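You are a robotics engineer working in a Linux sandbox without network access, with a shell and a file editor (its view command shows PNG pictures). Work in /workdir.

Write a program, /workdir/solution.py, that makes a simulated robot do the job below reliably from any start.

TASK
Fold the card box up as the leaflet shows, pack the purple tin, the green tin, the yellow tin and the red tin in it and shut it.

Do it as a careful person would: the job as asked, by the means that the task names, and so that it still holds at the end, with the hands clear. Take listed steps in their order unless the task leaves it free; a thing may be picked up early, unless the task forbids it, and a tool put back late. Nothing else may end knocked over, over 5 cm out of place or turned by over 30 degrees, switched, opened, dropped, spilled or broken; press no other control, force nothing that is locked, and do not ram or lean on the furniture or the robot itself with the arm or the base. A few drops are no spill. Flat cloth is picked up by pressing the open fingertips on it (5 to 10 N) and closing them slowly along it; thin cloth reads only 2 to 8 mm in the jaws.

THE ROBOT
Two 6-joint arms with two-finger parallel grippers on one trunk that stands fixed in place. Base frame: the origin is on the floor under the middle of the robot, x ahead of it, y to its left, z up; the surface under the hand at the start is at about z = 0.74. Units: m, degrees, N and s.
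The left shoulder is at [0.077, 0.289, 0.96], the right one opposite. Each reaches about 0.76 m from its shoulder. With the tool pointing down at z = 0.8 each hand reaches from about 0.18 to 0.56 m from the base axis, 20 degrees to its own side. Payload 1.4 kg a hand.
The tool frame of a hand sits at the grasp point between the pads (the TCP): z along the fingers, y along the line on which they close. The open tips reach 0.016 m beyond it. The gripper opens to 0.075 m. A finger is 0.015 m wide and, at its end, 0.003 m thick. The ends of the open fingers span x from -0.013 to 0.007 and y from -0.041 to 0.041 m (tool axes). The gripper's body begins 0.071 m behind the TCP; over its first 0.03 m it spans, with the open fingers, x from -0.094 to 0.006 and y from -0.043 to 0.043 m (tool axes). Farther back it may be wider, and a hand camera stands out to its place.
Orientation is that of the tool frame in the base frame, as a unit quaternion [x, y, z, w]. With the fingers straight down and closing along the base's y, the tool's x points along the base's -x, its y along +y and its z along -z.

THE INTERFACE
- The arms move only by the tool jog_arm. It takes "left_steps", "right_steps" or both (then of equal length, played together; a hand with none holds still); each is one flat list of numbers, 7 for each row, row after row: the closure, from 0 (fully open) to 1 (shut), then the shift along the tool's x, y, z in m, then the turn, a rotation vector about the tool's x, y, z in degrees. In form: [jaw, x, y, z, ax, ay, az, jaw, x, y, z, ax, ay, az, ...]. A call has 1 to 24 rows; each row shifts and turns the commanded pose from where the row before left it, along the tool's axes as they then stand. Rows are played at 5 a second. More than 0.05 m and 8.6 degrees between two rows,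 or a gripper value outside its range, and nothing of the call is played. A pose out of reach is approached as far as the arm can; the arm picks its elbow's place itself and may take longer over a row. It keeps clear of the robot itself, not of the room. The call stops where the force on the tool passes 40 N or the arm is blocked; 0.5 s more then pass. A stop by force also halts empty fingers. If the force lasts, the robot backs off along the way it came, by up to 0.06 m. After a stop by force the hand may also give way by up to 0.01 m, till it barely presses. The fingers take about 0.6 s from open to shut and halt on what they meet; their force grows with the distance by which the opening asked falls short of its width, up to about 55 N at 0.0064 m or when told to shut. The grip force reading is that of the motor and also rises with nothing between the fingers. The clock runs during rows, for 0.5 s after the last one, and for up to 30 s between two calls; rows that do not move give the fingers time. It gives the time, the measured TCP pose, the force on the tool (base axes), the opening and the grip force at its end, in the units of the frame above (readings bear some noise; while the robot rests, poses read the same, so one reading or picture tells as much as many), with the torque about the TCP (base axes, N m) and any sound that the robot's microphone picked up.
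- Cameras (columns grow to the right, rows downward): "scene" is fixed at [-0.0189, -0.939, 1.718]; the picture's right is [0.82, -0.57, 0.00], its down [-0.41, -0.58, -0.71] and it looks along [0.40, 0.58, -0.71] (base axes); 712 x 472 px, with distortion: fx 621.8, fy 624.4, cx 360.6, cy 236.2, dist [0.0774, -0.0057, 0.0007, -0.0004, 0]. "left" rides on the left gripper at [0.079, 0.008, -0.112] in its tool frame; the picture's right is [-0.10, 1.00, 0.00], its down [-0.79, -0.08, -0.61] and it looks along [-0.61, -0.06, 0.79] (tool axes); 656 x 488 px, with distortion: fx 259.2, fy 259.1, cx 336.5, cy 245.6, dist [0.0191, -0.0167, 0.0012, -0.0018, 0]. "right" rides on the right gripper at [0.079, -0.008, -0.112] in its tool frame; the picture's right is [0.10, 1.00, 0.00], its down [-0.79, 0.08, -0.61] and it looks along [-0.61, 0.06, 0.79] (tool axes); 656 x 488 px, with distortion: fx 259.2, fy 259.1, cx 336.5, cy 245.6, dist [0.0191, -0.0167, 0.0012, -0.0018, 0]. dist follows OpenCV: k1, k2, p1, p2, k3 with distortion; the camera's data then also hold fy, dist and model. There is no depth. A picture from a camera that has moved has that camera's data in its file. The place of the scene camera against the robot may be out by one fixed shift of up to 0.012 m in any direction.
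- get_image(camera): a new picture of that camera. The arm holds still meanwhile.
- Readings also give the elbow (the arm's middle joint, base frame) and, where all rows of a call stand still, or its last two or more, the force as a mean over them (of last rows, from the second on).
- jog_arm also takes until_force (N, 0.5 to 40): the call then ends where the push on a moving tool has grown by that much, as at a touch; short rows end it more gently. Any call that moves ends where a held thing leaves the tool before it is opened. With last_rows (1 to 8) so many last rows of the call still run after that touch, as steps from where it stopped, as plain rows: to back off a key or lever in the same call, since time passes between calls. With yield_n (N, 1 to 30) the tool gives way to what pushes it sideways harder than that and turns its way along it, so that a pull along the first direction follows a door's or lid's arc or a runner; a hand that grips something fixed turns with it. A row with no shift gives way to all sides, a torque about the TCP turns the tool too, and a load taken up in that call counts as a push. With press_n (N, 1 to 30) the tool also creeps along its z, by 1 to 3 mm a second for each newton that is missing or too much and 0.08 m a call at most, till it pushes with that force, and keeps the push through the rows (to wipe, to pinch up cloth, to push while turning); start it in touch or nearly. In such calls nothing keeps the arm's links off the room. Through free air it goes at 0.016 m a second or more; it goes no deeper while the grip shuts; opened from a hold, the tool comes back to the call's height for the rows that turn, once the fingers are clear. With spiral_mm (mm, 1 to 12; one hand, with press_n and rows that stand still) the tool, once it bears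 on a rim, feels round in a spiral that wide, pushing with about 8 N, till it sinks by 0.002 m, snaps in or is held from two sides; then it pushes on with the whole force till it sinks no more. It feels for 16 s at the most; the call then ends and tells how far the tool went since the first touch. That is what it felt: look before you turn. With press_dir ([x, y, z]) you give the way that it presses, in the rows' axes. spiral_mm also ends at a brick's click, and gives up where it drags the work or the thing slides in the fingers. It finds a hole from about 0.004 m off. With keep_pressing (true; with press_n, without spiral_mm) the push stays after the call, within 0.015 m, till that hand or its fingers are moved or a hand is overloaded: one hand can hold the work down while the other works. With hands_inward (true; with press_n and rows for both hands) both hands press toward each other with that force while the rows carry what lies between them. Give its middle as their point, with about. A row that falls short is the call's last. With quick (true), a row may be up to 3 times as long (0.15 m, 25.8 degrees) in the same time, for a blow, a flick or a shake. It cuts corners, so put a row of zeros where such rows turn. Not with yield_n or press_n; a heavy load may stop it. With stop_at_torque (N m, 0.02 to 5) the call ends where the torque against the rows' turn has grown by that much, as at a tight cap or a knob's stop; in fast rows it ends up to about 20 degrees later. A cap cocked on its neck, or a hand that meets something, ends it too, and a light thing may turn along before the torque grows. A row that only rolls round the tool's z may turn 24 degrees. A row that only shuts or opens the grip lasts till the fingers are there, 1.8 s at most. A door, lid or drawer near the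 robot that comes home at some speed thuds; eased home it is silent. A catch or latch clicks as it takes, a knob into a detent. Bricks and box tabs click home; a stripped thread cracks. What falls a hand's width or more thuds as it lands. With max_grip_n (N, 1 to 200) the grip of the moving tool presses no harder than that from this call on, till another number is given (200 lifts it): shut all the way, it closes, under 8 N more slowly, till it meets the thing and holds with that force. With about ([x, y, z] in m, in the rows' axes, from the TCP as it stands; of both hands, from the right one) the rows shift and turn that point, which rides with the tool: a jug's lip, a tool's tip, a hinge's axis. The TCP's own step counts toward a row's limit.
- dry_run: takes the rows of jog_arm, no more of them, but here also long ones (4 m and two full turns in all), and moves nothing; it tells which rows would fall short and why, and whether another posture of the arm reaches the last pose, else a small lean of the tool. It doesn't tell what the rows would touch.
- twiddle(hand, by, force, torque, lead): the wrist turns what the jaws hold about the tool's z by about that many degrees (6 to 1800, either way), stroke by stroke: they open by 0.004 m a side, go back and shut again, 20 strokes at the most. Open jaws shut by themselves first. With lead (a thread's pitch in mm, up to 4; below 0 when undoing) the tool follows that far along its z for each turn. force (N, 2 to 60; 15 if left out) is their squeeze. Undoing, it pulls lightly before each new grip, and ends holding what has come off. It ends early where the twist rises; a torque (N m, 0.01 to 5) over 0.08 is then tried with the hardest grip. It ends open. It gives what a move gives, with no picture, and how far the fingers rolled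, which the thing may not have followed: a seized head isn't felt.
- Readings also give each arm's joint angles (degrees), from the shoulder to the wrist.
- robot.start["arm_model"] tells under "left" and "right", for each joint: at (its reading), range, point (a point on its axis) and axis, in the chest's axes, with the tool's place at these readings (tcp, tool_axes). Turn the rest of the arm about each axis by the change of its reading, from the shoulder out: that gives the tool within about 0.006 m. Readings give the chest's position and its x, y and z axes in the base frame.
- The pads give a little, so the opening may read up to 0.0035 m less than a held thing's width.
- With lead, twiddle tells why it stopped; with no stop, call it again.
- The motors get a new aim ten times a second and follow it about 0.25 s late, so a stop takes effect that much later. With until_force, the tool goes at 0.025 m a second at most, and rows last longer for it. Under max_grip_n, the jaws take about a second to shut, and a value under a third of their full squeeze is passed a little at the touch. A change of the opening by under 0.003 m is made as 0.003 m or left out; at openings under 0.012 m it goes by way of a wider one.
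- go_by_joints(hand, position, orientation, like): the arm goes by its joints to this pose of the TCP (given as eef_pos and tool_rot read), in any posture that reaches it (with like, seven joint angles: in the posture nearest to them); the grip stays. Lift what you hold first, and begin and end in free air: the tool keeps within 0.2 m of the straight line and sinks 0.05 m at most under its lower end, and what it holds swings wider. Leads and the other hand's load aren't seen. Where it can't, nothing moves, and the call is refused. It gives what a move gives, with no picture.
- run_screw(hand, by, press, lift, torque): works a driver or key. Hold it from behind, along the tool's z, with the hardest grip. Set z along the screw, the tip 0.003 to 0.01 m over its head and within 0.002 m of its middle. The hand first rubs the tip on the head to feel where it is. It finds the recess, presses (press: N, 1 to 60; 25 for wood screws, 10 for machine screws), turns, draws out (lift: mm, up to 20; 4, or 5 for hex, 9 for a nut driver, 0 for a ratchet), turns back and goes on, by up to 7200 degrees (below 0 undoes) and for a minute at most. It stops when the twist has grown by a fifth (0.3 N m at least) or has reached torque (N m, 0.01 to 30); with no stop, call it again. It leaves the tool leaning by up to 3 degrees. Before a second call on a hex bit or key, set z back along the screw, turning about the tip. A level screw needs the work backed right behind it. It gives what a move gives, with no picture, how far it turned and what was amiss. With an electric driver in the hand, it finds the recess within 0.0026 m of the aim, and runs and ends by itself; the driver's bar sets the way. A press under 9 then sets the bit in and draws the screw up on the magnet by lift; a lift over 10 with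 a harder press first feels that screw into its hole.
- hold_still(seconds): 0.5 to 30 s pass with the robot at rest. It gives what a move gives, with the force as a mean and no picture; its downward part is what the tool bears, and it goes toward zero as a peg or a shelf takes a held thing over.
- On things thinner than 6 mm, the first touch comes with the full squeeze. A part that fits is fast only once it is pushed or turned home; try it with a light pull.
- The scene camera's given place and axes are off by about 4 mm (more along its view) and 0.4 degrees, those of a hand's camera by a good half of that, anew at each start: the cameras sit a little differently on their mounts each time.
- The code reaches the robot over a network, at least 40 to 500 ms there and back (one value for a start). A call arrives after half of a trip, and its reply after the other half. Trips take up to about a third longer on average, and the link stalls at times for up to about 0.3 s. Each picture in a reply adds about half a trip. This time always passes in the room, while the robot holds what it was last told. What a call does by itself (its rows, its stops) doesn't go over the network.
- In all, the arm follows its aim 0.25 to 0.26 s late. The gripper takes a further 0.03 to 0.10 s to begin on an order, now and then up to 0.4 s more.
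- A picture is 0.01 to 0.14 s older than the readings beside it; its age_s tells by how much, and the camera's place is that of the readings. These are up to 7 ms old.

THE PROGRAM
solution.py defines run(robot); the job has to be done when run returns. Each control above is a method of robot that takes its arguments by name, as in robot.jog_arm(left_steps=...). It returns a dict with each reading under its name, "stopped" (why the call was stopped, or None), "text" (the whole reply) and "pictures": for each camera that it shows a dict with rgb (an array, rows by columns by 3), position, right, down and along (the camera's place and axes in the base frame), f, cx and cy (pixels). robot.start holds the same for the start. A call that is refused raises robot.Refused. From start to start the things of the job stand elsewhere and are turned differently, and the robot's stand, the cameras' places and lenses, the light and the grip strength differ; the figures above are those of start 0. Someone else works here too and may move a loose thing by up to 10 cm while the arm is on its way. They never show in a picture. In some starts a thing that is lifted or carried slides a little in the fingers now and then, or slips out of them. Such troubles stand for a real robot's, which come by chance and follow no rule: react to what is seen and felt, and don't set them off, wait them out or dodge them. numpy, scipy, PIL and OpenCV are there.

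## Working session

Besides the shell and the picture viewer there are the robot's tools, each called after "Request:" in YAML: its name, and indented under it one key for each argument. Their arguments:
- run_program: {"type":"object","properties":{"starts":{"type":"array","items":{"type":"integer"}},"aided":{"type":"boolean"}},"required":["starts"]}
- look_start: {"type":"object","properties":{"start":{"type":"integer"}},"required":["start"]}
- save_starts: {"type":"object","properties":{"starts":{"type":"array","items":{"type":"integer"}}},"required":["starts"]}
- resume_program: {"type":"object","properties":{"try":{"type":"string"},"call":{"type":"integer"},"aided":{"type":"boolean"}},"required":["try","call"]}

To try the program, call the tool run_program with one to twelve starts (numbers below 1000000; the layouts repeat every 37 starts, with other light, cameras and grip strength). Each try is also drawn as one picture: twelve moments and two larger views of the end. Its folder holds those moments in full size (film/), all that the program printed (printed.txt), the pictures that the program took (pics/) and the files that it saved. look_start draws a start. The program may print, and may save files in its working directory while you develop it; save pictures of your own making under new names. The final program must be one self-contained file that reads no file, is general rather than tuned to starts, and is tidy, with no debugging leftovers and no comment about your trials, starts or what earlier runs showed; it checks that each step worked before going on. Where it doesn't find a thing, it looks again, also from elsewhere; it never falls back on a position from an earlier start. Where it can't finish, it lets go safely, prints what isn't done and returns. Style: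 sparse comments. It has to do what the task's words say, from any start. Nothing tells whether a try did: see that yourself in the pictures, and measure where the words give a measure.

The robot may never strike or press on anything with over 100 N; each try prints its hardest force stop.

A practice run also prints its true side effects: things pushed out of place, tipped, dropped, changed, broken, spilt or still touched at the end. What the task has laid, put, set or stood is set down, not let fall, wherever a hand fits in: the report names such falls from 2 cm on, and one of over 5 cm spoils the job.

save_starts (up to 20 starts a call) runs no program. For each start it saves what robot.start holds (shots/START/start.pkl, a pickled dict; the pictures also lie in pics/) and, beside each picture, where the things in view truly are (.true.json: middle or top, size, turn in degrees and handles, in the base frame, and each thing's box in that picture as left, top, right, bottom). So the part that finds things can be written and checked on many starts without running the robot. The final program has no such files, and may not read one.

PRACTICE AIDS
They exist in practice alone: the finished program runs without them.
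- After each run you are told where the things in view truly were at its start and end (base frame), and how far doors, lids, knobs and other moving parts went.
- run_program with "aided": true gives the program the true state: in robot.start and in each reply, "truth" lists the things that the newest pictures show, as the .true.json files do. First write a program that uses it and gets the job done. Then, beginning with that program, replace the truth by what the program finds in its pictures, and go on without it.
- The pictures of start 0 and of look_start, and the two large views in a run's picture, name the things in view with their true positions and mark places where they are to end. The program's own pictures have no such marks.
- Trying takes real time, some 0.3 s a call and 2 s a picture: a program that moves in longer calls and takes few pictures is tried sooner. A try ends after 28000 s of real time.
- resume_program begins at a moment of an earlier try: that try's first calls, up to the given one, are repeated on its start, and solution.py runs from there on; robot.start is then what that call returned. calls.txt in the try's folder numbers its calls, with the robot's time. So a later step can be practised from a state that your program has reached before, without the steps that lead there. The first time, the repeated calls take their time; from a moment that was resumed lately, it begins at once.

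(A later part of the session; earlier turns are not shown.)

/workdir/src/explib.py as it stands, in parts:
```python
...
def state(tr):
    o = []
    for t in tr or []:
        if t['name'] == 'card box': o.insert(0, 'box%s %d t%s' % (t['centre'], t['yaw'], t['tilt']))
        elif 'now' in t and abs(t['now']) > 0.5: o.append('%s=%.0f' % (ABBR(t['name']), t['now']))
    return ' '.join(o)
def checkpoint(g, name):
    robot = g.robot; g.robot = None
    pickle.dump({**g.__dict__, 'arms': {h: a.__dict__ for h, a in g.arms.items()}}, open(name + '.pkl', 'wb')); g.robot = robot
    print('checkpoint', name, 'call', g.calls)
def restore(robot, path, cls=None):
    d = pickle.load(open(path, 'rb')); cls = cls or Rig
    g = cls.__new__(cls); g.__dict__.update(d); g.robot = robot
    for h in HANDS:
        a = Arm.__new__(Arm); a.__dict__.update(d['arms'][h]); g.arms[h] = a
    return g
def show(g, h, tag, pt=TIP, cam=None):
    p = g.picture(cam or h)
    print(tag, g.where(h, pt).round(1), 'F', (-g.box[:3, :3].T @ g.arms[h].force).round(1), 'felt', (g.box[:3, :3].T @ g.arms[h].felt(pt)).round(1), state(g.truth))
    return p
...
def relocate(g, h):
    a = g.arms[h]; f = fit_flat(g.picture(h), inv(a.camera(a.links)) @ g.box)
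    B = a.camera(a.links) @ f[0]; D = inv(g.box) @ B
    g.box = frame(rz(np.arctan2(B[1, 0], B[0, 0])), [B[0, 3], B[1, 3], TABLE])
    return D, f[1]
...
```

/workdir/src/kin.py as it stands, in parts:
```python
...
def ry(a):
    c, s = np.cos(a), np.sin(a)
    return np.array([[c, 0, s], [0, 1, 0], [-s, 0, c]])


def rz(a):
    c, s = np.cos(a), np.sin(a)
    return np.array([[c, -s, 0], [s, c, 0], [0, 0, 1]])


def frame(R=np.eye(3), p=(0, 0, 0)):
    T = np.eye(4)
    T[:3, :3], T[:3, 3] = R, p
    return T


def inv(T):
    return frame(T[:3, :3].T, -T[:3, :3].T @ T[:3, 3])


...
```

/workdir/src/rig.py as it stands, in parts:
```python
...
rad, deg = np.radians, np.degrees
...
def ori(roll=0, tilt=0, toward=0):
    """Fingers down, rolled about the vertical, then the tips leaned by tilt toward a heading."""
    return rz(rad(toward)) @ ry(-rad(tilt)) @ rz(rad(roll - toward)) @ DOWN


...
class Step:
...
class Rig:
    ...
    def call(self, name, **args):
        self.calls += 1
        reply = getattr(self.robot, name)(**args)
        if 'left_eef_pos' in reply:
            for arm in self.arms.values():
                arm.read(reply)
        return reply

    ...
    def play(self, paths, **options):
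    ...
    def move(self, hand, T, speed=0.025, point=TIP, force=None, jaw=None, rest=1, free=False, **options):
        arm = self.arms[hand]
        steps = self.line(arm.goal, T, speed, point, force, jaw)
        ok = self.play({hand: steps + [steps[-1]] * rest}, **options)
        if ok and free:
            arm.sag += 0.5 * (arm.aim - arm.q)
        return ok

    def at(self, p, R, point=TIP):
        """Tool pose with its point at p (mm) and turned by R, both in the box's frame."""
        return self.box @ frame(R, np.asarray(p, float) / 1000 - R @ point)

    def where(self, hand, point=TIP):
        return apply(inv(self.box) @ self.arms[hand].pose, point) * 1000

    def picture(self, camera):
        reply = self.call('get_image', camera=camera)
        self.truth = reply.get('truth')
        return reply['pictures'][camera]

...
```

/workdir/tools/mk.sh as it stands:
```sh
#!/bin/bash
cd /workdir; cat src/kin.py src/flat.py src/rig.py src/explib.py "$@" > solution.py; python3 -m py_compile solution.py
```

Request:
resume_program:
  try: "019_start1"
  call: 102
  aided: true

```text
start 1: the program ran to its end; ended at 212 s after 32 calls; force stops 0; side effects: tin box is still touched; tin box right side is still touched; picture: runs/021_start1/film.png
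truly, at the start (base frame, m): card box middle [0.372, -0.068, 0.741], turned 170.0 degrees; purple tin middle [0.247, 0.244, 0.75], turned 68.0 degrees; card box inside top [0.372, -0.07, 0.743], turned 170.0 degrees; green tin middle [0.344, 0.269, 0.75], turned -8.0 degrees; yellow tin middle [0.422, 0.243, 0.75], turned -84.0 degrees; red tin middle [0.509, 0.229, 0.75], turned -97.0 degrees; card box right side middle [0.262, -0.049, 0.741], turned to 0.0 degrees (shut 90.0, open 0.0); card box right front ear middle [0.281, 0.061, 0.741], turned to -0.0 degrees (shut 90.0, open 0.0); card box front wall middle [0.392, 0.042, 0.741], turned to -0.0 degrees (shut 90.0, open 0.0); card box wall top middle [0.396, 0.071, 0.741], turned to -0.0 degrees (shut 90.0, open 0.0); card box right back ear middle [0.243, -0.16, 0.741], turned to 0.0 degrees (shut 90.0, open 0.0); card box inner wall middle [0.401, 0.099, 0.741], turned to -0.0 degrees (shut 90.0, open 0.0); card box back wall middle [0.353, -0.179, 0.741], turned to -0.0 degrees (shut 90.0, open 0.0); card box left side middle [0.483, -0.087, 0.741], turned to 0.0 degrees (shut 90.0, open 0.0); card box left front ear middle [0.502, 0.023, 0.741], turned to -0.0 degrees (shut 90.0, open 0.0); card box right lid wing middle [0.234, -0.27, 0.741], turned to 0.0 degrees (shut 90.0, open 0.0)
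truly, at the end (base frame, m): card box middle [0.381, -0.068, 0.741], turned 172.0 degrees; purple tin middle [0.247, 0.244, 0.75], turned 68.0 degrees; card box inside top [0.38, -0.069, 0.743], turned 172.0 degrees; green tin middle [0.344, 0.269, 0.75], turned -8.0 degrees; yellow tin middle [0.422, 0.243, 0.75], turned -84.0 degrees; card box right side middle [0.284, -0.053, 0.765], turned to 64.3 degrees (shut 90.0, open 0.0); card box front wall middle [0.397, 0.043, 0.742], turned to 0.1 degrees (shut 90.0, open 0.0); card box right back ear middle [0.268, -0.164, 0.764], turned to 0.1 degrees (shut 90.0, open 0.0); card box wall top middle [0.401, 0.072, 0.742], turned to -0.0 degrees (shut 90.0, open 0.0); card box right front ear middle [0.3, 0.058, 0.764], turned to -1.3 degrees (shut 90.0, open 0.0); card box back wall middle [0.364, -0.179, 0.742], turned to 0.0 degrees (shut 90.0, open 0.0); card box inner wall middle [0.405, 0.1, 0.742], turned to -0.0 degrees (shut 90.0, open 0.0); card box left front ear middle [0.508, 0.027, 0.742], turned to 0.1 degrees (shut 90.0, open 0.0); card box left side middle [0.491, -0.084, 0.742], turned to 0.0 degrees (shut 90.0, open 0.0); card box right lid wing middle [0.247, -0.273, 0.742], turned to 0.0 degrees (shut 90.0, open 0.0); card box lid middle [0.348, -0.285, 0.742], turned to -0.0 degrees (shut 90.0, open 0.0)
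truly, parts that move: card box right side turns from 90 (shut) to 0 (open) degrees: 0 at the start, 0 to 110.8 on the way, 64.3 at the end; card box right front ear turns from 90 (shut) to 0 (open) degrees: -0 at the start, -2 to 0.1 on the way, -1.3 at the end; card box front wall turns from 90 (shut) to 0 (open) degrees: -0 at the start, -0 to 0.1 on the way, 0.1 at the end; card box wall top turns from 90 (shut) to 0 (open) degrees: -0 at the start, -0 to -0 on the way, -0 at the end; card box right back ear turns from 90 (shut) to 0 (open) degrees: 0 at the start, 0 to 0.1 on the way, 0.1 at the end; card box inner wall turns from 90 (shut) to 0 (open) degrees: -0 at the start, -0 to -0 on the way, -0 at the end; card box back wall turns from 90 (shut) to 0 (open) degrees: -0 at the start, -0 to 0.1 on the way, 0 at the end; card box left side turns from 90 (shut) to 0 (open) degrees: 0 at the start, 0 to 0 on the way, 0 at the end
at [-131.1  -42.3    2.8] F [16.5 11.  -9.7] felt [ 6.8  1.4 -2.2] box[0.377, -0.068, 0.741] 170 t0 rs=9
30 [-125.8  -43.2   10.3] F [7.8 0.8 1.9] felt [ 5.4 -3.  14.1] box[0.38, -0.067, 0.741] 171 t0 rs=19
45 [-120.5  -42.3   21.7] F [6.8 0.9 4.2] felt [ 3.9 -2.4 11.5] box[0.38, -0.067, 0.741] 171 t0 rs=32
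60 [-114.   -42.5   30.4] F [ 6.4 -0.5  2.4] felt [ 3.6 -2.8 12.3] box[0.38, -0.067, 0.741] 171 t0 rs=45
  back [-145.4  -39.    15.2] F [ 0.1  0.2 -1. ] felt [ 0.6  2.  -6.5] box[0.38, -0.067, 0.741] 171 t0 rs=19
75 [-95.2 -34.8  39.7] F [ 6.6  2.3 -2.7] felt [ 4.4 -1.1  1.1] box[0.381, -0.067, 0.741] 171 t0 rs=69
90 [-78.3 -34.7  42.4] F [ 5.6  1.  -3.5] felt [ 4.7 -0.9  0.1] box[0.381, -0.067, 0.741] 171 t0 rs=90
  back [-122.1  -38.7   15.2] F [-0.9 -0.7 -1.3] felt [ 0.6  1.7 -5.8] box[0.381, -0.067, 0.741] 171 t0 rs=45
105 [-64.4 -32.1  42.4] F [ 6.   0.2 -0.1] felt [ 3.7 -1.1 -1.2] box[0.381, -0.067, 0.741] 171 t0 rs=109
  back [-111.7  -38.9   14.7] F [-0.3  1.1 -1.7] felt [ 0.2  0.3 -1.9] box[0.381, -0.067, 0.741] 171 t0 rs=55
120 [-64.6 -32.   38.7] F [ 8.   1.2 -8.1] felt [ 6.2 -0.1 -7.3] box[0.381, -0.068, 0.741] 172 t0 rs=111 rfe=-2
  back [-101.8  -39.7   16.4] F [-1.3 -0.1 -2.2] felt [  1.1   3.  -10.2] box[0.381, -0.068, 0.741] 172 t0 rs=61 rfe=-1
135 [-68.2 -34.3  30.3] F [ 9.8  1.1 -8.8] felt [ 6.6 -2.1 -3.3] box[0.381, -0.068, 0.741] 172 t0 rs=111 rfe=-2
  back [-94.8 -40.2  13.3] F [-1.  -1.8  0.3] felt [-0.5 -1.   4.3] box[0.381, -0.068, 0.741] 172 t0 rs=64 rfe=-1
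later [-94.8 -40.2  13.3] F [-0.6 -0.3  0.5] felt [-0.7 -1.4  5.5] box[0.381, -0.068, 0.741] 172 t0 rs=64 rfe=-1
checkpoint side call 134
```

```bash
cd /workdir
cat > tmp/e6.py <<'EOF'
def run(robot):
    g=restore(robot,'/workdir/runs/021_start1/side.pkl')
    r=g.arms['right']; Y=-40
    g.box=g.box@frame(rz(rad(1.5)),[0.006,0.001,0]); X=g.box[:3,:3]
    R=ori(90,20,90); PAD=np.array([0.007,0,0.016])
    g.move('right',g.at([-135,Y,20],ry(-rad(10))@ori(90,25,90),[0.007,0.0375,0.016]))
    g.move('right',g.at([-100,Y,90],R,PAD),point=PAD); g.move('right',r.goal,jaw=1,rest=4)
    RL=ori(-90,35,-90)
    g.move('left',g.at([-15,50,25],RL)); g.move('left',g.at([40,50,15],RL),free=True)
    g.move('left',g.at([40,50,6],RL),force=X@[-2,0,-22],rest=2,speed=0.005); show(g,'left','hold')
    def tip(a):
        a=rad(a); return np.array([-86.5-40*np.cos(a)-4.5*np.sin(a)**2,Y,1.5+40*np.sin(a)-1.5*np.cos(a)])
    def F(a): return X@(np.array([np.sin(rad(a)),0,np.cos(rad(a))])*(5+a/60))
    g.move('right',g.at([-135,Y,80],R,PAD),point=PAD); g.move('right',g.at([-135,Y,30],R,PAD),point=PAD); show(g,'right','ready',PAD)
    for top in (120,140,160,175):
        g.play({'right':[Step(g.at(tip(a),R,PAD),F(a),PAD) for a in np.arange(60,top+.1,5)]}); show(g,'right',top,PAD,'left')
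        g.play({'right':[Step(g.at(tip(a),R,PAD),None,PAD) for a in np.arange(top,39,-10)]}); show(g,'right','  back',PAD,'left')
    checkpoint(g,'side')
EOF
tools/mk.sh tmp/e6.py
```

```text
(no output)
```

Request:
resume_program:
  try: "021_start1"
  call: 134
  aided: true

```text
start 1: the program ran to its end; ended at 256 s after 26 calls; force stops 3, the hardest at 47 N; side effects: tin box is still touched; picture: runs/022_start1/film.png
truly, at the start (base frame, m): card box middle [0.372, -0.068, 0.741], turned 170.0 degrees; purple tin middle [0.247, 0.244, 0.75], turned 68.0 degrees; card box inside top [0.372, -0.07, 0.743], turned 170.0 degrees; green tin middle [0.344, 0.269, 0.75], turned -8.0 degrees; yellow tin middle [0.422, 0.243, 0.75], turned -84.0 degrees; red tin middle [0.509, 0.229, 0.75], turned -97.0 degrees; card box right side middle [0.262, -0.049, 0.741], turned to 0.0 degrees (shut 90.0, open 0.0); card box right front ear middle [0.281, 0.061, 0.741], turned to -0.0 degrees (shut 90.0, open 0.0); card box front wall middle [0.392, 0.042, 0.741], turned to -0.0 degrees (shut 90.0, open 0.0); card box wall top middle [0.396, 0.071, 0.741], turned to -0.0 degrees (shut 90.0, open 0.0); card box right back ear middle [0.243, -0.16, 0.741], turned to 0.0 degrees (shut 90.0, open 0.0); card box inner wall middle [0.401, 0.099, 0.741], turned to -0.0 degrees (shut 90.0, open 0.0); card box back wall middle [0.353, -0.179, 0.741], turned to -0.0 degrees (shut 90.0, open 0.0); card box left side middle [0.483, -0.087, 0.741], turned to 0.0 degrees (shut 90.0, open 0.0); card box left front ear middle [0.502, 0.023, 0.741], turned to -0.0 degrees (shut 90.0, open 0.0); card box right lid wing middle [0.234, -0.27, 0.741],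 turned to 0.0 degrees (shut 90.0, open 0.0)
truly, at the end (base frame, m): card box middle [0.381, -0.065, 0.741], turned 171.0 degrees; purple tin middle [0.247, 0.244, 0.75], turned 68.0 degrees; card box inside top [0.381, -0.066, 0.743], turned 171.0 degrees; green tin middle [0.344, 0.269, 0.75], turned -8.0 degrees; red tin middle [0.509, 0.229, 0.75], turned -97.0 degrees; card box front wall middle [0.398, 0.046, 0.742], turned to 0.1 degrees (shut 90.0, open 0.0); card box right side middle [0.28, -0.049, 0.762], turned to 51.4 degrees (shut 90.0, open 0.0); card box wall top middle [0.403, 0.075, 0.742], turned to -0.0 degrees (shut 90.0, open 0.0); card box left front ear middle [0.509, 0.03, 0.742], turned to 0.1 degrees (shut 90.0, open 0.0); card box left side middle [0.492, -0.082, 0.742], turned to 0.1 degrees (shut 90.0, open 0.0); card box back wall middle [0.364, -0.176, 0.742], turned to 0.0 degrees (shut 90.0, open 0.0); card box right back ear middle [0.263, -0.16, 0.761], turned to 0.1 degrees (shut 90.0, open 0.0); card box inner wall middle [0.407, 0.103, 0.742], turned to -0.0 degrees (shut 90.0, open 0.0); card box right front ear middle [0.297, 0.062, 0.761], turned to -1.3 degrees (shut 90.0, open 0.0); card box left back ear middle [0.475, -0.192, 0.742], turned to 0.2 degrees (shut 90.0, open 0.0); box leaflet middle [0.627, -0.041, 0.873], turned -93.0 degrees
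truly, parts that move: card box right side turns from 90 (shut) to 0 (open) degrees: 0 at the start, 0 to 110.8 on the way, 51.4 at the end; card box right front ear turns from 90 (shut) to 0 (open) degrees: -0 at the start, -2 to 0.1 on the way, -1.3 at the end; card box front wall turns from 90 (shut) to 0 (open) degrees: -0 at the start, -0 to 0.1 on the way, 0.1 at the end; card box wall top turns from 90 (shut) to 0 (open) degrees: -0 at the start, -0 to -0 on the way, -0 at the end; card box right back ear turns from 90 (shut) to 0 (open) degrees: 0 at the start, 0 to 0.1 on the way, 0.1 at the end; card box inner wall turns from 90 (shut) to 0 (open) degrees: -0 at the start, -0 to -0 on the way, -0 at the end; card box back wall turns from 90 (shut) to 0 (open) degrees: -0 at the start, -0 to 0.1 on the way, 0 at the end; card box left side turns from 90 (shut) to 0 (open) degrees: 0 at the start, 0 to 0.1 on the way, 0.1 at the end
hold [34.2 54.2  6.3] F [  3.9  -2.2 -29.4] felt [ -1.5  -2.6 -28. ] box[0.379, -0.067, 0.741] 172 t0 rs=64 rfe=-1
ready [-134.5  -39.7   29.5] F [ 0.6  0.9 -0.9] felt [ 0.2  0.1 -0.8] box[0.379, -0.067, 0.741] 172 t0 rs=64 rfe=-1
120 [-45.1 -35.7  39.8] F [ 1.6  0.6 -0.2] felt [-0.2 -0.5  2. ] box[0.379, -0.067, 0.741] 172 t0 rs=67 rfe=-1
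  back [-115.1  -39.5   26.7] F [-1.3  0.4 -3.4] felt [-1.  -0.   0.6] box[0.379, -0.067, 0.741] 172 t0 rs=36 rfe=-1
140 [-35.5 -31.3  33.1] F [  7.    8.1 -13.6] felt [ 1.3  0.4 -7.3] box[0.379, -0.067, 0.741] 172 t0 rs=52 rfe=-1
  back [-115.3  -38.3   26.6] F [ 0.1  1.1 -2.2] felt [-0.3  0.9 -4.3] box[0.379, -0.067, 0.741] 172 t0 rs=35 rfe=-1
STOP stopped in row 21 (right hand): the force on the tool passed its limit at 41 N (the readings are from after the stop) (hand on the other arm); the commanded pose is now the measured one
160 [-42.2 -24.5  28.6] F [  5.5   7.6 -13.2] felt [ 0.2 -0.2 -1.9] box[0.38, -0.067, 0.741] 172 t0 rs=52 rfe=-1
  back [-114.9  -38.9   22.3] F [-0.9  1.7 -3. ] felt [-2.3 -0.1  3.6] box[0.38, -0.067, 0.741] 172 t0 rs=30 rfe=-1
STOP stopped in row 23 (right hand): the force on the tool passed its limit at 46 N (the readings are from after the stop) (hand on the other arm); the commanded pose is now the measured one
175 [-40.1 -23.5  28.3] F [  3.4   8.3 -13.3] felt [ 0.3 -0.1 -2.4] box[0.38, -0.067, 0.741] 172 t0 rs=51 rfe=-1
STOP stopped in row 3 (right hand): the force on the tool passed its limit at 47 N (the readings are from after the stop) (hand on the other arm); the commanded pose is now the measured one
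  back [-40.8 -16.3  27.1] F [ 2.5  5.6 -7.1] felt [ 0.1 -0.3 -1.4] box[0.381, -0.065, 0.741] 171 t0 rs=51 rfe=-1
checkpoint side call 160
```

```bash
cd /workdir
cat > tmp/e6.py <<'EOF'
def run(robot):
    g=restore(robot,'/workdir/runs/021_start1/side.pkl')
    r=g.arms['right']; Y=-62
    g.box=g.box@frame(rz(rad(1.5)),[0.006,0.001,0]); X=g.box[:3,:3]
    R=ori(90,30,90); PAD=np.array([0.007,0,0.016])
    g.move('right',g.at([-135,-40,20],ry(-rad(10))@ori(90,25,90),[0.007,0.0375,0.016]))
    g.move('right',g.at([-100,Y,90],R,PAD),point=PAD); g.move('right',r.goal,jaw=1,rest=4)
    RL=ori(-90,40,-90)
    g.move('left',g.at([-15,50,25],RL)); g.move('left',g.at([40,55,15],RL),free=True)
    g.move('left',g.at([40,55,8],RL),force=X@[-2,0,-20],rest=2,speed=0.005); show(g,'left','hold')
    g.move('right',g.at([-135,Y,80],R,PAD),point=PAD); g.move('right',g.at([-130,Y,30],R,PAD),point=PAD); show(g,'right','ready',PAD)
    checkpoint(g,'ready')
    def go(x,z,tag,**k):
        g.move('right',g.at([x,Y,z],R,PAD),point=PAD,speed=0.008,rest=2,**k); show(g,'right',tag,PAD,'left')
    def back():
        g.move('right',g.at([-100,Y,32],R,PAD),point=PAD); go(-135,32,'   back')
    go(-90,32,'a'); go(-75,32,'b'); go(-60,32,'c'); go(-50,30,'d'); g.call('hold_still',seconds=20); show(g,'right','held',PAD,'left'); back()
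    go(-50,30,'d'); go(-45,25,'e'); go(-42,20,'f'); back()
    go(-50,30,'d'); go(-42,20,'f'); go(-42,15,'g'); go(-44,10,'h'); go(-44,6,'i'); back()
    checkpoint(g,'side')
EOF
tools/mk.sh tmp/e6.py
```

```text
(no output)
```

Request:
resume_program:
  try: "021_start1"
  call: 134
  aided: true

```text
start 1: the program ran to its end; ended at 284 s after 45 calls; force stops 0; side effects: tin box is still touched; picture: runs/023_start1/film.png
truly, at the start (base frame, m): card box middle [0.372, -0.068, 0.741], turned 170.0 degrees; purple tin middle [0.247, 0.244, 0.75], turned 68.0 degrees; card box inside top [0.372, -0.07, 0.743], turned 170.0 degrees; green tin middle [0.344, 0.269, 0.75], turned -8.0 degrees; yellow tin middle [0.422, 0.243, 0.75], turned -84.0 degrees; red tin middle [0.509, 0.229, 0.75], turned -97.0 degrees; card box right side middle [0.262, -0.049, 0.741], turned to 0.0 degrees (shut 90.0, open 0.0); card box right front ear middle [0.281, 0.061, 0.741], turned to -0.0 degrees (shut 90.0, open 0.0); card box front wall middle [0.392, 0.042, 0.741], turned to -0.0 degrees (shut 90.0, open 0.0); card box wall top middle [0.396, 0.071, 0.741], turned to -0.0 degrees (shut 90.0, open 0.0); card box right back ear middle [0.243, -0.16, 0.741], turned to 0.0 degrees (shut 90.0, open 0.0); card box inner wall middle [0.401, 0.099, 0.741], turned to -0.0 degrees (shut 90.0, open 0.0); card box back wall middle [0.353, -0.179, 0.741], turned to -0.0 degrees (shut 90.0, open 0.0); card box left side middle [0.483, -0.087, 0.741], turned to 0.0 degrees (shut 90.0, open 0.0); card box left front ear middle [0.502, 0.023, 0.741], turned to -0.0 degrees (shut 90.0, open 0.0); card box right lid wing middle [0.234, -0.27, 0.741], turned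 to 0.0 degrees (shut 90.0, open 0.0)
truly, at the end (base frame, m): card box middle [0.381, -0.069, 0.741], turned 173.0 degrees; purple tin middle [0.247, 0.244, 0.75], turned 68.0 degrees; card box inside top [0.381, -0.07, 0.743], turned 173.0 degrees; yellow tin middle [0.422, 0.243, 0.75], turned -84.0 degrees; red tin middle [0.509, 0.229, 0.75], turned -97.0 degrees; card box front wall middle [0.394, 0.043, 0.742], turned to 0.1 degrees (shut 90.0, open 0.0); card box right back ear middle [0.279, -0.169, 0.767], turned to -0.7 degrees (shut 90.0, open 0.0); card box right side middle [0.292, -0.058, 0.767], turned to 83.1 degrees (shut 90.0, open 0.0); card box wall top middle [0.397, 0.072, 0.742], turned to -0.0 degrees (shut 90.0, open 0.0); card box left front ear middle [0.505, 0.03, 0.742], turned to 0.1 degrees (shut 90.0, open 0.0); card box left side middle [0.493, -0.081, 0.742], turned to 0.0 degrees (shut 90.0, open 0.0); card box inner wall middle [0.401, 0.1, 0.742], turned to -0.0 degrees (shut 90.0, open 0.0); card box right front ear middle [0.305, 0.053, 0.767], turned to -0.6 degrees (shut 90.0, open 0.0); card box back wall middle [0.368, -0.18, 0.742], turned to 0.0 degrees (shut 90.0, open 0.0); card box right lid wing middle [0.255, -0.278, 0.742], turned to 0.0 degrees (shut 90.0, open 0.0); card box left back ear middle [0.48, -0.192, 0.742], turned to 0.0 degrees (shut 90.0, open 0.0)
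truly, parts that move: card box right side turns from 90 (shut) to 0 (open) degrees: 0 at the start, 0 to 141.1 on the way, 83.1 at the end; card box right front ear turns from 90 (shut) to 0 (open) degrees: -0 at the start, -13.9 to -0 on the way, -0.6 at the end; card box front wall turns from 90 (shut) to 0 (open) degrees: -0 at the start, -0 to 0.1 on the way, 0.1 at the end; card box wall top turns from 90 (shut) to 0 (open) degrees: -0 at the start, -0 to -0 on the way, -0 at the end; card box right back ear turns from 90 (shut) to 0 (open) degrees: 0 at the start, -13.8 to 0.1 on the way, -0.7 at the end; card box inner wall turns from 90 (shut) to 0 (open) degrees: -0 at the start, -0 to -0 on the way, -0 at the end; card box back wall turns from 90 (shut) to 0 (open) degrees: -0 at the start, -0 to -0 on the way, 0 at the end; card box left side turns from 90 (shut) to 0 (open) degrees: 0 at the start, 0 to 0 on the way, 0 at the end
hold [32.9 57.5  7.9] F [  2.2  -2.7 -26.6] felt [ -1.3  -2.2 -24.4] box[0.379, -0.066, 0.742] 172 t0 rs=64 rfe=-1
ready [-128.9  -61.3   29.2] F [-0.   0.1 -1. ] felt [-1.3 -1.7  5.3] box[0.379, -0.066, 0.741] 172 t0 rs=64 rfe=-1
checkpoint ready call 144
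a [-92.3 -59.9  32.9] F [ 3.1  0.2 -1.2] felt [ 0.7 -0.6 -1.5] box[0.379, -0.066, 0.741] 172 t0 rs=90 rfe=-1
b [-82.2 -61.5  31.7] F [ 3.9  0.1 -1.2] felt [ 0.8 -2.5  4. ] box[0.379, -0.066, 0.741] 172 t0 rs=102 rfe=-1
c [-75.8 -63.5  31.3] F [ 5.9  0.8 -1. ] felt [ 3.1 -0.5 -1.6] box[0.38, -0.067, 0.741] 173 t0 rs=110 rfe=-1
d [-68.6 -64.5  27.9] F [ 6.2  0.4 -2.1] felt [ 3.4 -1.5  0.8] box[0.38, -0.068, 0.741] 173 t0 rs=124 rfe=-1
held [-67.7 -64.8  27.9] F [ 4.7  1.2 -2.2] felt [ 3.3 -1.  -0.2] box[0.381, -0.068, 0.741] 173 t0 rs=124 rfe=-1
   back [-133.9  -61.1   31.9] F [-1.5 -0.8  0.9] felt [-0.9 -2.5  6.7] box[0.381, -0.068, 0.741] 173 t0 rs=74 rfe=-1
d [-65.9 -63.9  29.6] F [ 5.7  0.6 -1.9] felt [ 3.  -0.7 -1.2] box[0.381, -0.068, 0.741] 173 t0 rs=125 rfe=-1
e [-61.2 -64.1  25. ] F [ 5.3  2.  -7.3] felt [ 3.5  0.8 -4.2] box[0.381, -0.068, 0.741] 173 t0 rbe=-4 rs=136 rfe=-4
f [-64.1 -63.1  21.4] F [  6.1   1.4 -11. ] felt [ 4.9  1.2 -7.5] box[0.381, -0.068, 0.741] 173 t0 rbe=-8 rs=139 rfe=-8
   back [-134.8  -62.4   31.7] F [-1.5 -1.3  0.8] felt [-1.1 -3.1  8.5] box[0.381, -0.068, 0.741] 173 t0 rs=80
d [-62.2 -64.   29.3] F [ 4.8  0.7 -2.3] felt [ 2.1 -1.   0.6] box[0.381, -0.069, 0.741] 173 t0 rs=130
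f [-62.2 -62.2  22.3] F [  6.2   2.2 -11.1] felt [  5.    2.8 -12.6] box[0.381, -0.069, 0.741] 173 t0 rbe=-9 rs=139 rfe=-9
g [-65.8 -60.5  19.1] F [  5.1   1.5 -14. ] felt [  5.9   4.2 -18.2] box[0.381, -0.069, 0.741] 173 t0 rbe=-13 rs=141 rfe=-13
h [-70.8 -59.2  14.9] F [  5.2   2.1 -16.7] felt [  6.3   3.8 -18.6] box[0.381, -0.069, 0.741] 173 t0 rbe=-14 rs=141 rfe=-14
i [-77.  -57.9  11.2] F [  6.1   2.1 -17.9] felt [  7.1   2.4 -16.5] box[0.381, -0.069, 0.741] 173 t0 rbe=-11 rs=139 rfe=-11
   back [-134.3  -60.7   32.9] F [-1.6 -0.5  1. ] felt [ 0.5  1.  -2.8] box[0.381, -0.069, 0.741] 173 t0 rbe=-1 rs=83 rfe=-1
checkpoint side call 179
```

```bash
cd /workdir
cat > tmp/e8.py <<'EOF'
def run(robot):
    g=restore(robot,'/workdir/runs/013_start1/free.pkl')
    r=g.arms['right']
    Y=-20
    def pin(w=None): return np.array([-0.003,-(r.width if w is None else w)/2-0.003,0.016])
    def pout(): return np.array([-0.003,r.width/2,0.016])
    def log(tag):
        g.picture('left'); print(tag,'w %.1f f %.1f' % (r.width*1000,r.squeeze), 'F',r.force.round(1), g.where('right',pin()).round(1), 'b %.1f'%deg(np.arcsin((inv(g.box)@r.pose)[2,1])), state(g.truth))
    def stroke(P,bs,ws,N,off=0.0):
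        g.play({'right':[Step(g.at(P,ry(rad(b))@ori(90),pin(w+off)),X@[0,0,-N],pin(w+off),jaw=1-w/0.075) for b,w in zip(bs,ws)]},max_grip_n=200)
    R=ry(-rad(3))@ori(90)
    g.move('right',g.at([-140,Y,14],R,pout()),free=True,point=pout()); relocate(g,'right'); X=g.box[:3,:3]
    g.move('right',g.at([-139.5,Y,2.5],R,pout()),point=pout(),force=X@[0,0,-2],speed=0.004); log('down')
    P=g.where('right',pin()); P[2]=4.5; F=X@[0,0,-28]
    g.move('right',g.at(P,ry(-rad(2.3))@ori(90),pin()),force=F,point=pin()); log('press')
    g.move('right',r.goal,force=F,point=pin(),jaw=1,rest=4,max_grip_n=12); log('squeeze')
    w=r.width-0.0018
    def here():
        P=g.where('right',pin()); P[2]=4.5; P[1]=Y; return P
    for b in np.r_[-1,1,np.arange(4,35,3)]:
        if r.squeeze+14*np.sin(rad(b))<13: w-=0.00301
        stroke(here(),[b-1,b],[w,w],28,0.0015); log(b)
        if r.width<w+0.0004 and b>4 and r.squeeze<0.5: break
    stroke(here(),np.linspace(b,0,6),np.linspace(w,0.075,6),8); log('back')
    checkpoint(g,'s1')
EOF
tools/mk.sh tmp/e8.py
```

```text
(no output)
```

Request:
resume_program:
  try: "013_start1"
  call: 39
  aided: true

```text
start 1: the program ran to its end; ended at 97 s after 26 calls; force stops 0; side effects: tin box is still touched; picture: runs/024_start1/film.png
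truly, at the start (base frame, m): card box middle [0.372, -0.068, 0.741], turned 170.0 degrees; purple tin middle [0.247, 0.244, 0.75], turned 68.0 degrees; card box inside top [0.372, -0.07, 0.743], turned 170.0 degrees; green tin middle [0.344, 0.269, 0.75], turned -8.0 degrees; yellow tin middle [0.422, 0.243, 0.75], turned -84.0 degrees; red tin middle [0.509, 0.229, 0.75], turned -97.0 degrees; card box right side middle [0.262, -0.049, 0.741], turned to 0.0 degrees (shut 90.0, open 0.0); card box right front ear middle [0.281, 0.061, 0.741], turned to -0.0 degrees (shut 90.0, open 0.0); card box front wall middle [0.392, 0.042, 0.741], turned to -0.0 degrees (shut 90.0, open 0.0); card box wall top middle [0.396, 0.071, 0.741], turned to -0.0 degrees (shut 90.0, open 0.0); card box right back ear middle [0.243, -0.16, 0.741], turned to 0.0 degrees (shut 90.0, open 0.0); card box inner wall middle [0.401, 0.099, 0.741], turned to -0.0 degrees (shut 90.0, open 0.0); card box back wall middle [0.353, -0.179, 0.741], turned to -0.0 degrees (shut 90.0, open 0.0); card box left side middle [0.483, -0.087, 0.741], turned to 0.0 degrees (shut 90.0, open 0.0); card box left front ear middle [0.502, 0.023, 0.741], turned to -0.0 degrees (shut 90.0, open 0.0); card box right lid wing middle [0.234, -0.27, 0.741], turned to 0.0 degrees (shut 90.0, open 0.0)
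truly, at the end (base frame, m): card box middle [0.373, -0.069, 0.741], turned 170.0 degrees; purple tin middle [0.247, 0.244, 0.75], turned 68.0 degrees; card box inside top [0.373, -0.07, 0.743], turned 170.0 degrees; red tin middle [0.509, 0.229, 0.75], turned -97.0 degrees; card box right side middle [0.262, -0.049, 0.744], turned to 6.3 degrees (shut 90.0, open 0.0); card box right back ear middle [0.244, -0.16, 0.744], turned to 0.0 degrees (shut 90.0, open 0.0); card box right front ear middle [0.282, 0.061, 0.744], turned to 0.0 degrees (shut 90.0, open 0.0); card box inner wall middle [0.402, 0.099, 0.742], turned to -0.0 degrees (shut 90.0, open 0.0); card box wall top middle [0.397, 0.071, 0.742], turned to -0.0 degrees (shut 90.0, open 0.0); card box front wall middle [0.392, 0.042, 0.742], turned to 0.2 degrees (shut 90.0, open 0.0); card box back wall middle [0.354, -0.179, 0.742], turned to 0.0 degrees (shut 90.0, open 0.0); card box right lid wing middle [0.234, -0.27, 0.742], turned to 0.0 degrees (shut 90.0, open 0.0); card box left side middle [0.483, -0.088, 0.742], turned to 0.0 degrees (shut 90.0, open 0.0); card box lid middle [0.335, -0.285, 0.742], turned to -0.0 degrees (shut 90.0, open 0.0); card box left front ear middle [0.502, 0.023, 0.742], turned to 0.0 degrees (shut 90.0, open 0.0); card box left back ear middle [0.464, -0.198, 0.742], turned to 0.0 degrees (shut 90.0, open 0.0)
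truly, parts that move: card box right side turns from 90 (shut) to 0 (open) degrees: 0 at the start, 0 to 23.8 on the way, 6.3 at the end; card box right front ear turns from 90 (shut) to 0 (open) degrees: -0 at the start, -0 to -0 on the way, 0 at the end; card box front wall turns from 90 (shut) to 0 (open) degrees: -0 at the start, -0 to 0.2 on the way, 0.2 at the end; card box wall top turns from 90 (shut) to 0 (open) degrees: -0 at the start, -0 to -0 on the way, -0 at the end; card box right back ear turns from 90 (shut) to 0 (open) degrees: 0 at the start, 0 to 0 on the way, 0 at the end; card box inner wall turns from 90 (shut) to 0 (open) degrees: -0 at the start, -0 to -0 on the way, -0 at the end; card box back wall turns from 90 (shut) to 0 (open) degrees: -0 at the start, -0 to -0 on the way, 0 at the end; card box left side turns from 90 (shut) to 0 (open) degrees: 0 at the start, 0 to 0 on the way, 0 at the end
down w 74.7 f 0.1 F [ 0.1 -0.3  6.4] [-61.6 -20.1   7.2] b -2.8 box[0.372, -0.068, 0.742] 170 t0
press w 74.4 f 0.0 F [ 1.9 -0.1 32.5] [-61.8 -22.2   3. ] b -2.3 box[0.372, -0.068, 0.741] 170 t0
squeeze w 71.8 f 15.2 F [ 1.8  1.3 30.2] [-62.8 -22.3   3.2] b -2.3 box[0.372, -0.068, 0.741] 170 t0
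-1 w 71.8 f 14.4 F [-0.5  1.6 29. ] [-61.6 -24.4   2.8] b -1.9 box[0.372, -0.068, 0.741] 170 t0
1 w 71.8 f 14.5 F [-0.4  1.9 29.3] [-61.6 -24.4   2.7] b 0.2 box[0.372, -0.068, 0.741] 170 t0 rs=4
4 w 71.4 f 13.2 F [-2.   2.2 28.6] [-62.  -24.8   2.6] b 3.9 box[0.372, -0.068, 0.741] 170 t0 rs=8
7 w 71.0 f 11.1 F [-0.9  1.9 29. ] [-62.4 -25.3   2.5] b 6.8 box[0.372, -0.068, 0.741] 170 t0 rs=13
10 w 71.0 f 9.0 F [-1.5  2.1 29.9] [-63.2 -25.6   2.8] b 9.7 box[0.372, -0.068, 0.741] 170 t0 rs=16
13 w 68.4 f 9.9 F [-2.   1.1 30.1] [-66.2 -26.5   2.7] b 13.4 box[0.372, -0.068, 0.741] 170 t0 rs=21
16 w 68.1 f 8.4 F [ 0.3  0.6 29.4] [-66.  -26.4   3.4] b 15.5 box[0.372, -0.068, 0.741] 170 t0 rs=24
19 w 63.3 f 0.0 F [ 0.4  1.1 31. ] [-69.5 -26.5   4.5] b 19.2 box[0.373, -0.069, 0.741] 170 t0 rs=6
back w 72.5 f 0.2 F [ 0.3  2.  11.1] [-67.7 -19.3   5.9] b -0.5 box[0.373, -0.069, 0.741] 170 t0 rs=6
checkpoint s1 call 65
```

```bash
cd /workdir; ls; ls src tools tmp | head -100
```

```text
__pycache__
pics
runs
shots
solution.py
src
start0
tmp
tools
src:
explib.py
flat.py
kin.py
rig.py

tmp:
a.png
a1.py
a2.py
a3.py
e1.py
e2.py
e3.py
e4.py
e5.py
e6.py
e7.py
e8.py
fits.pkl
m.png

tools:
dev.py
mk.sh
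montage.py
```

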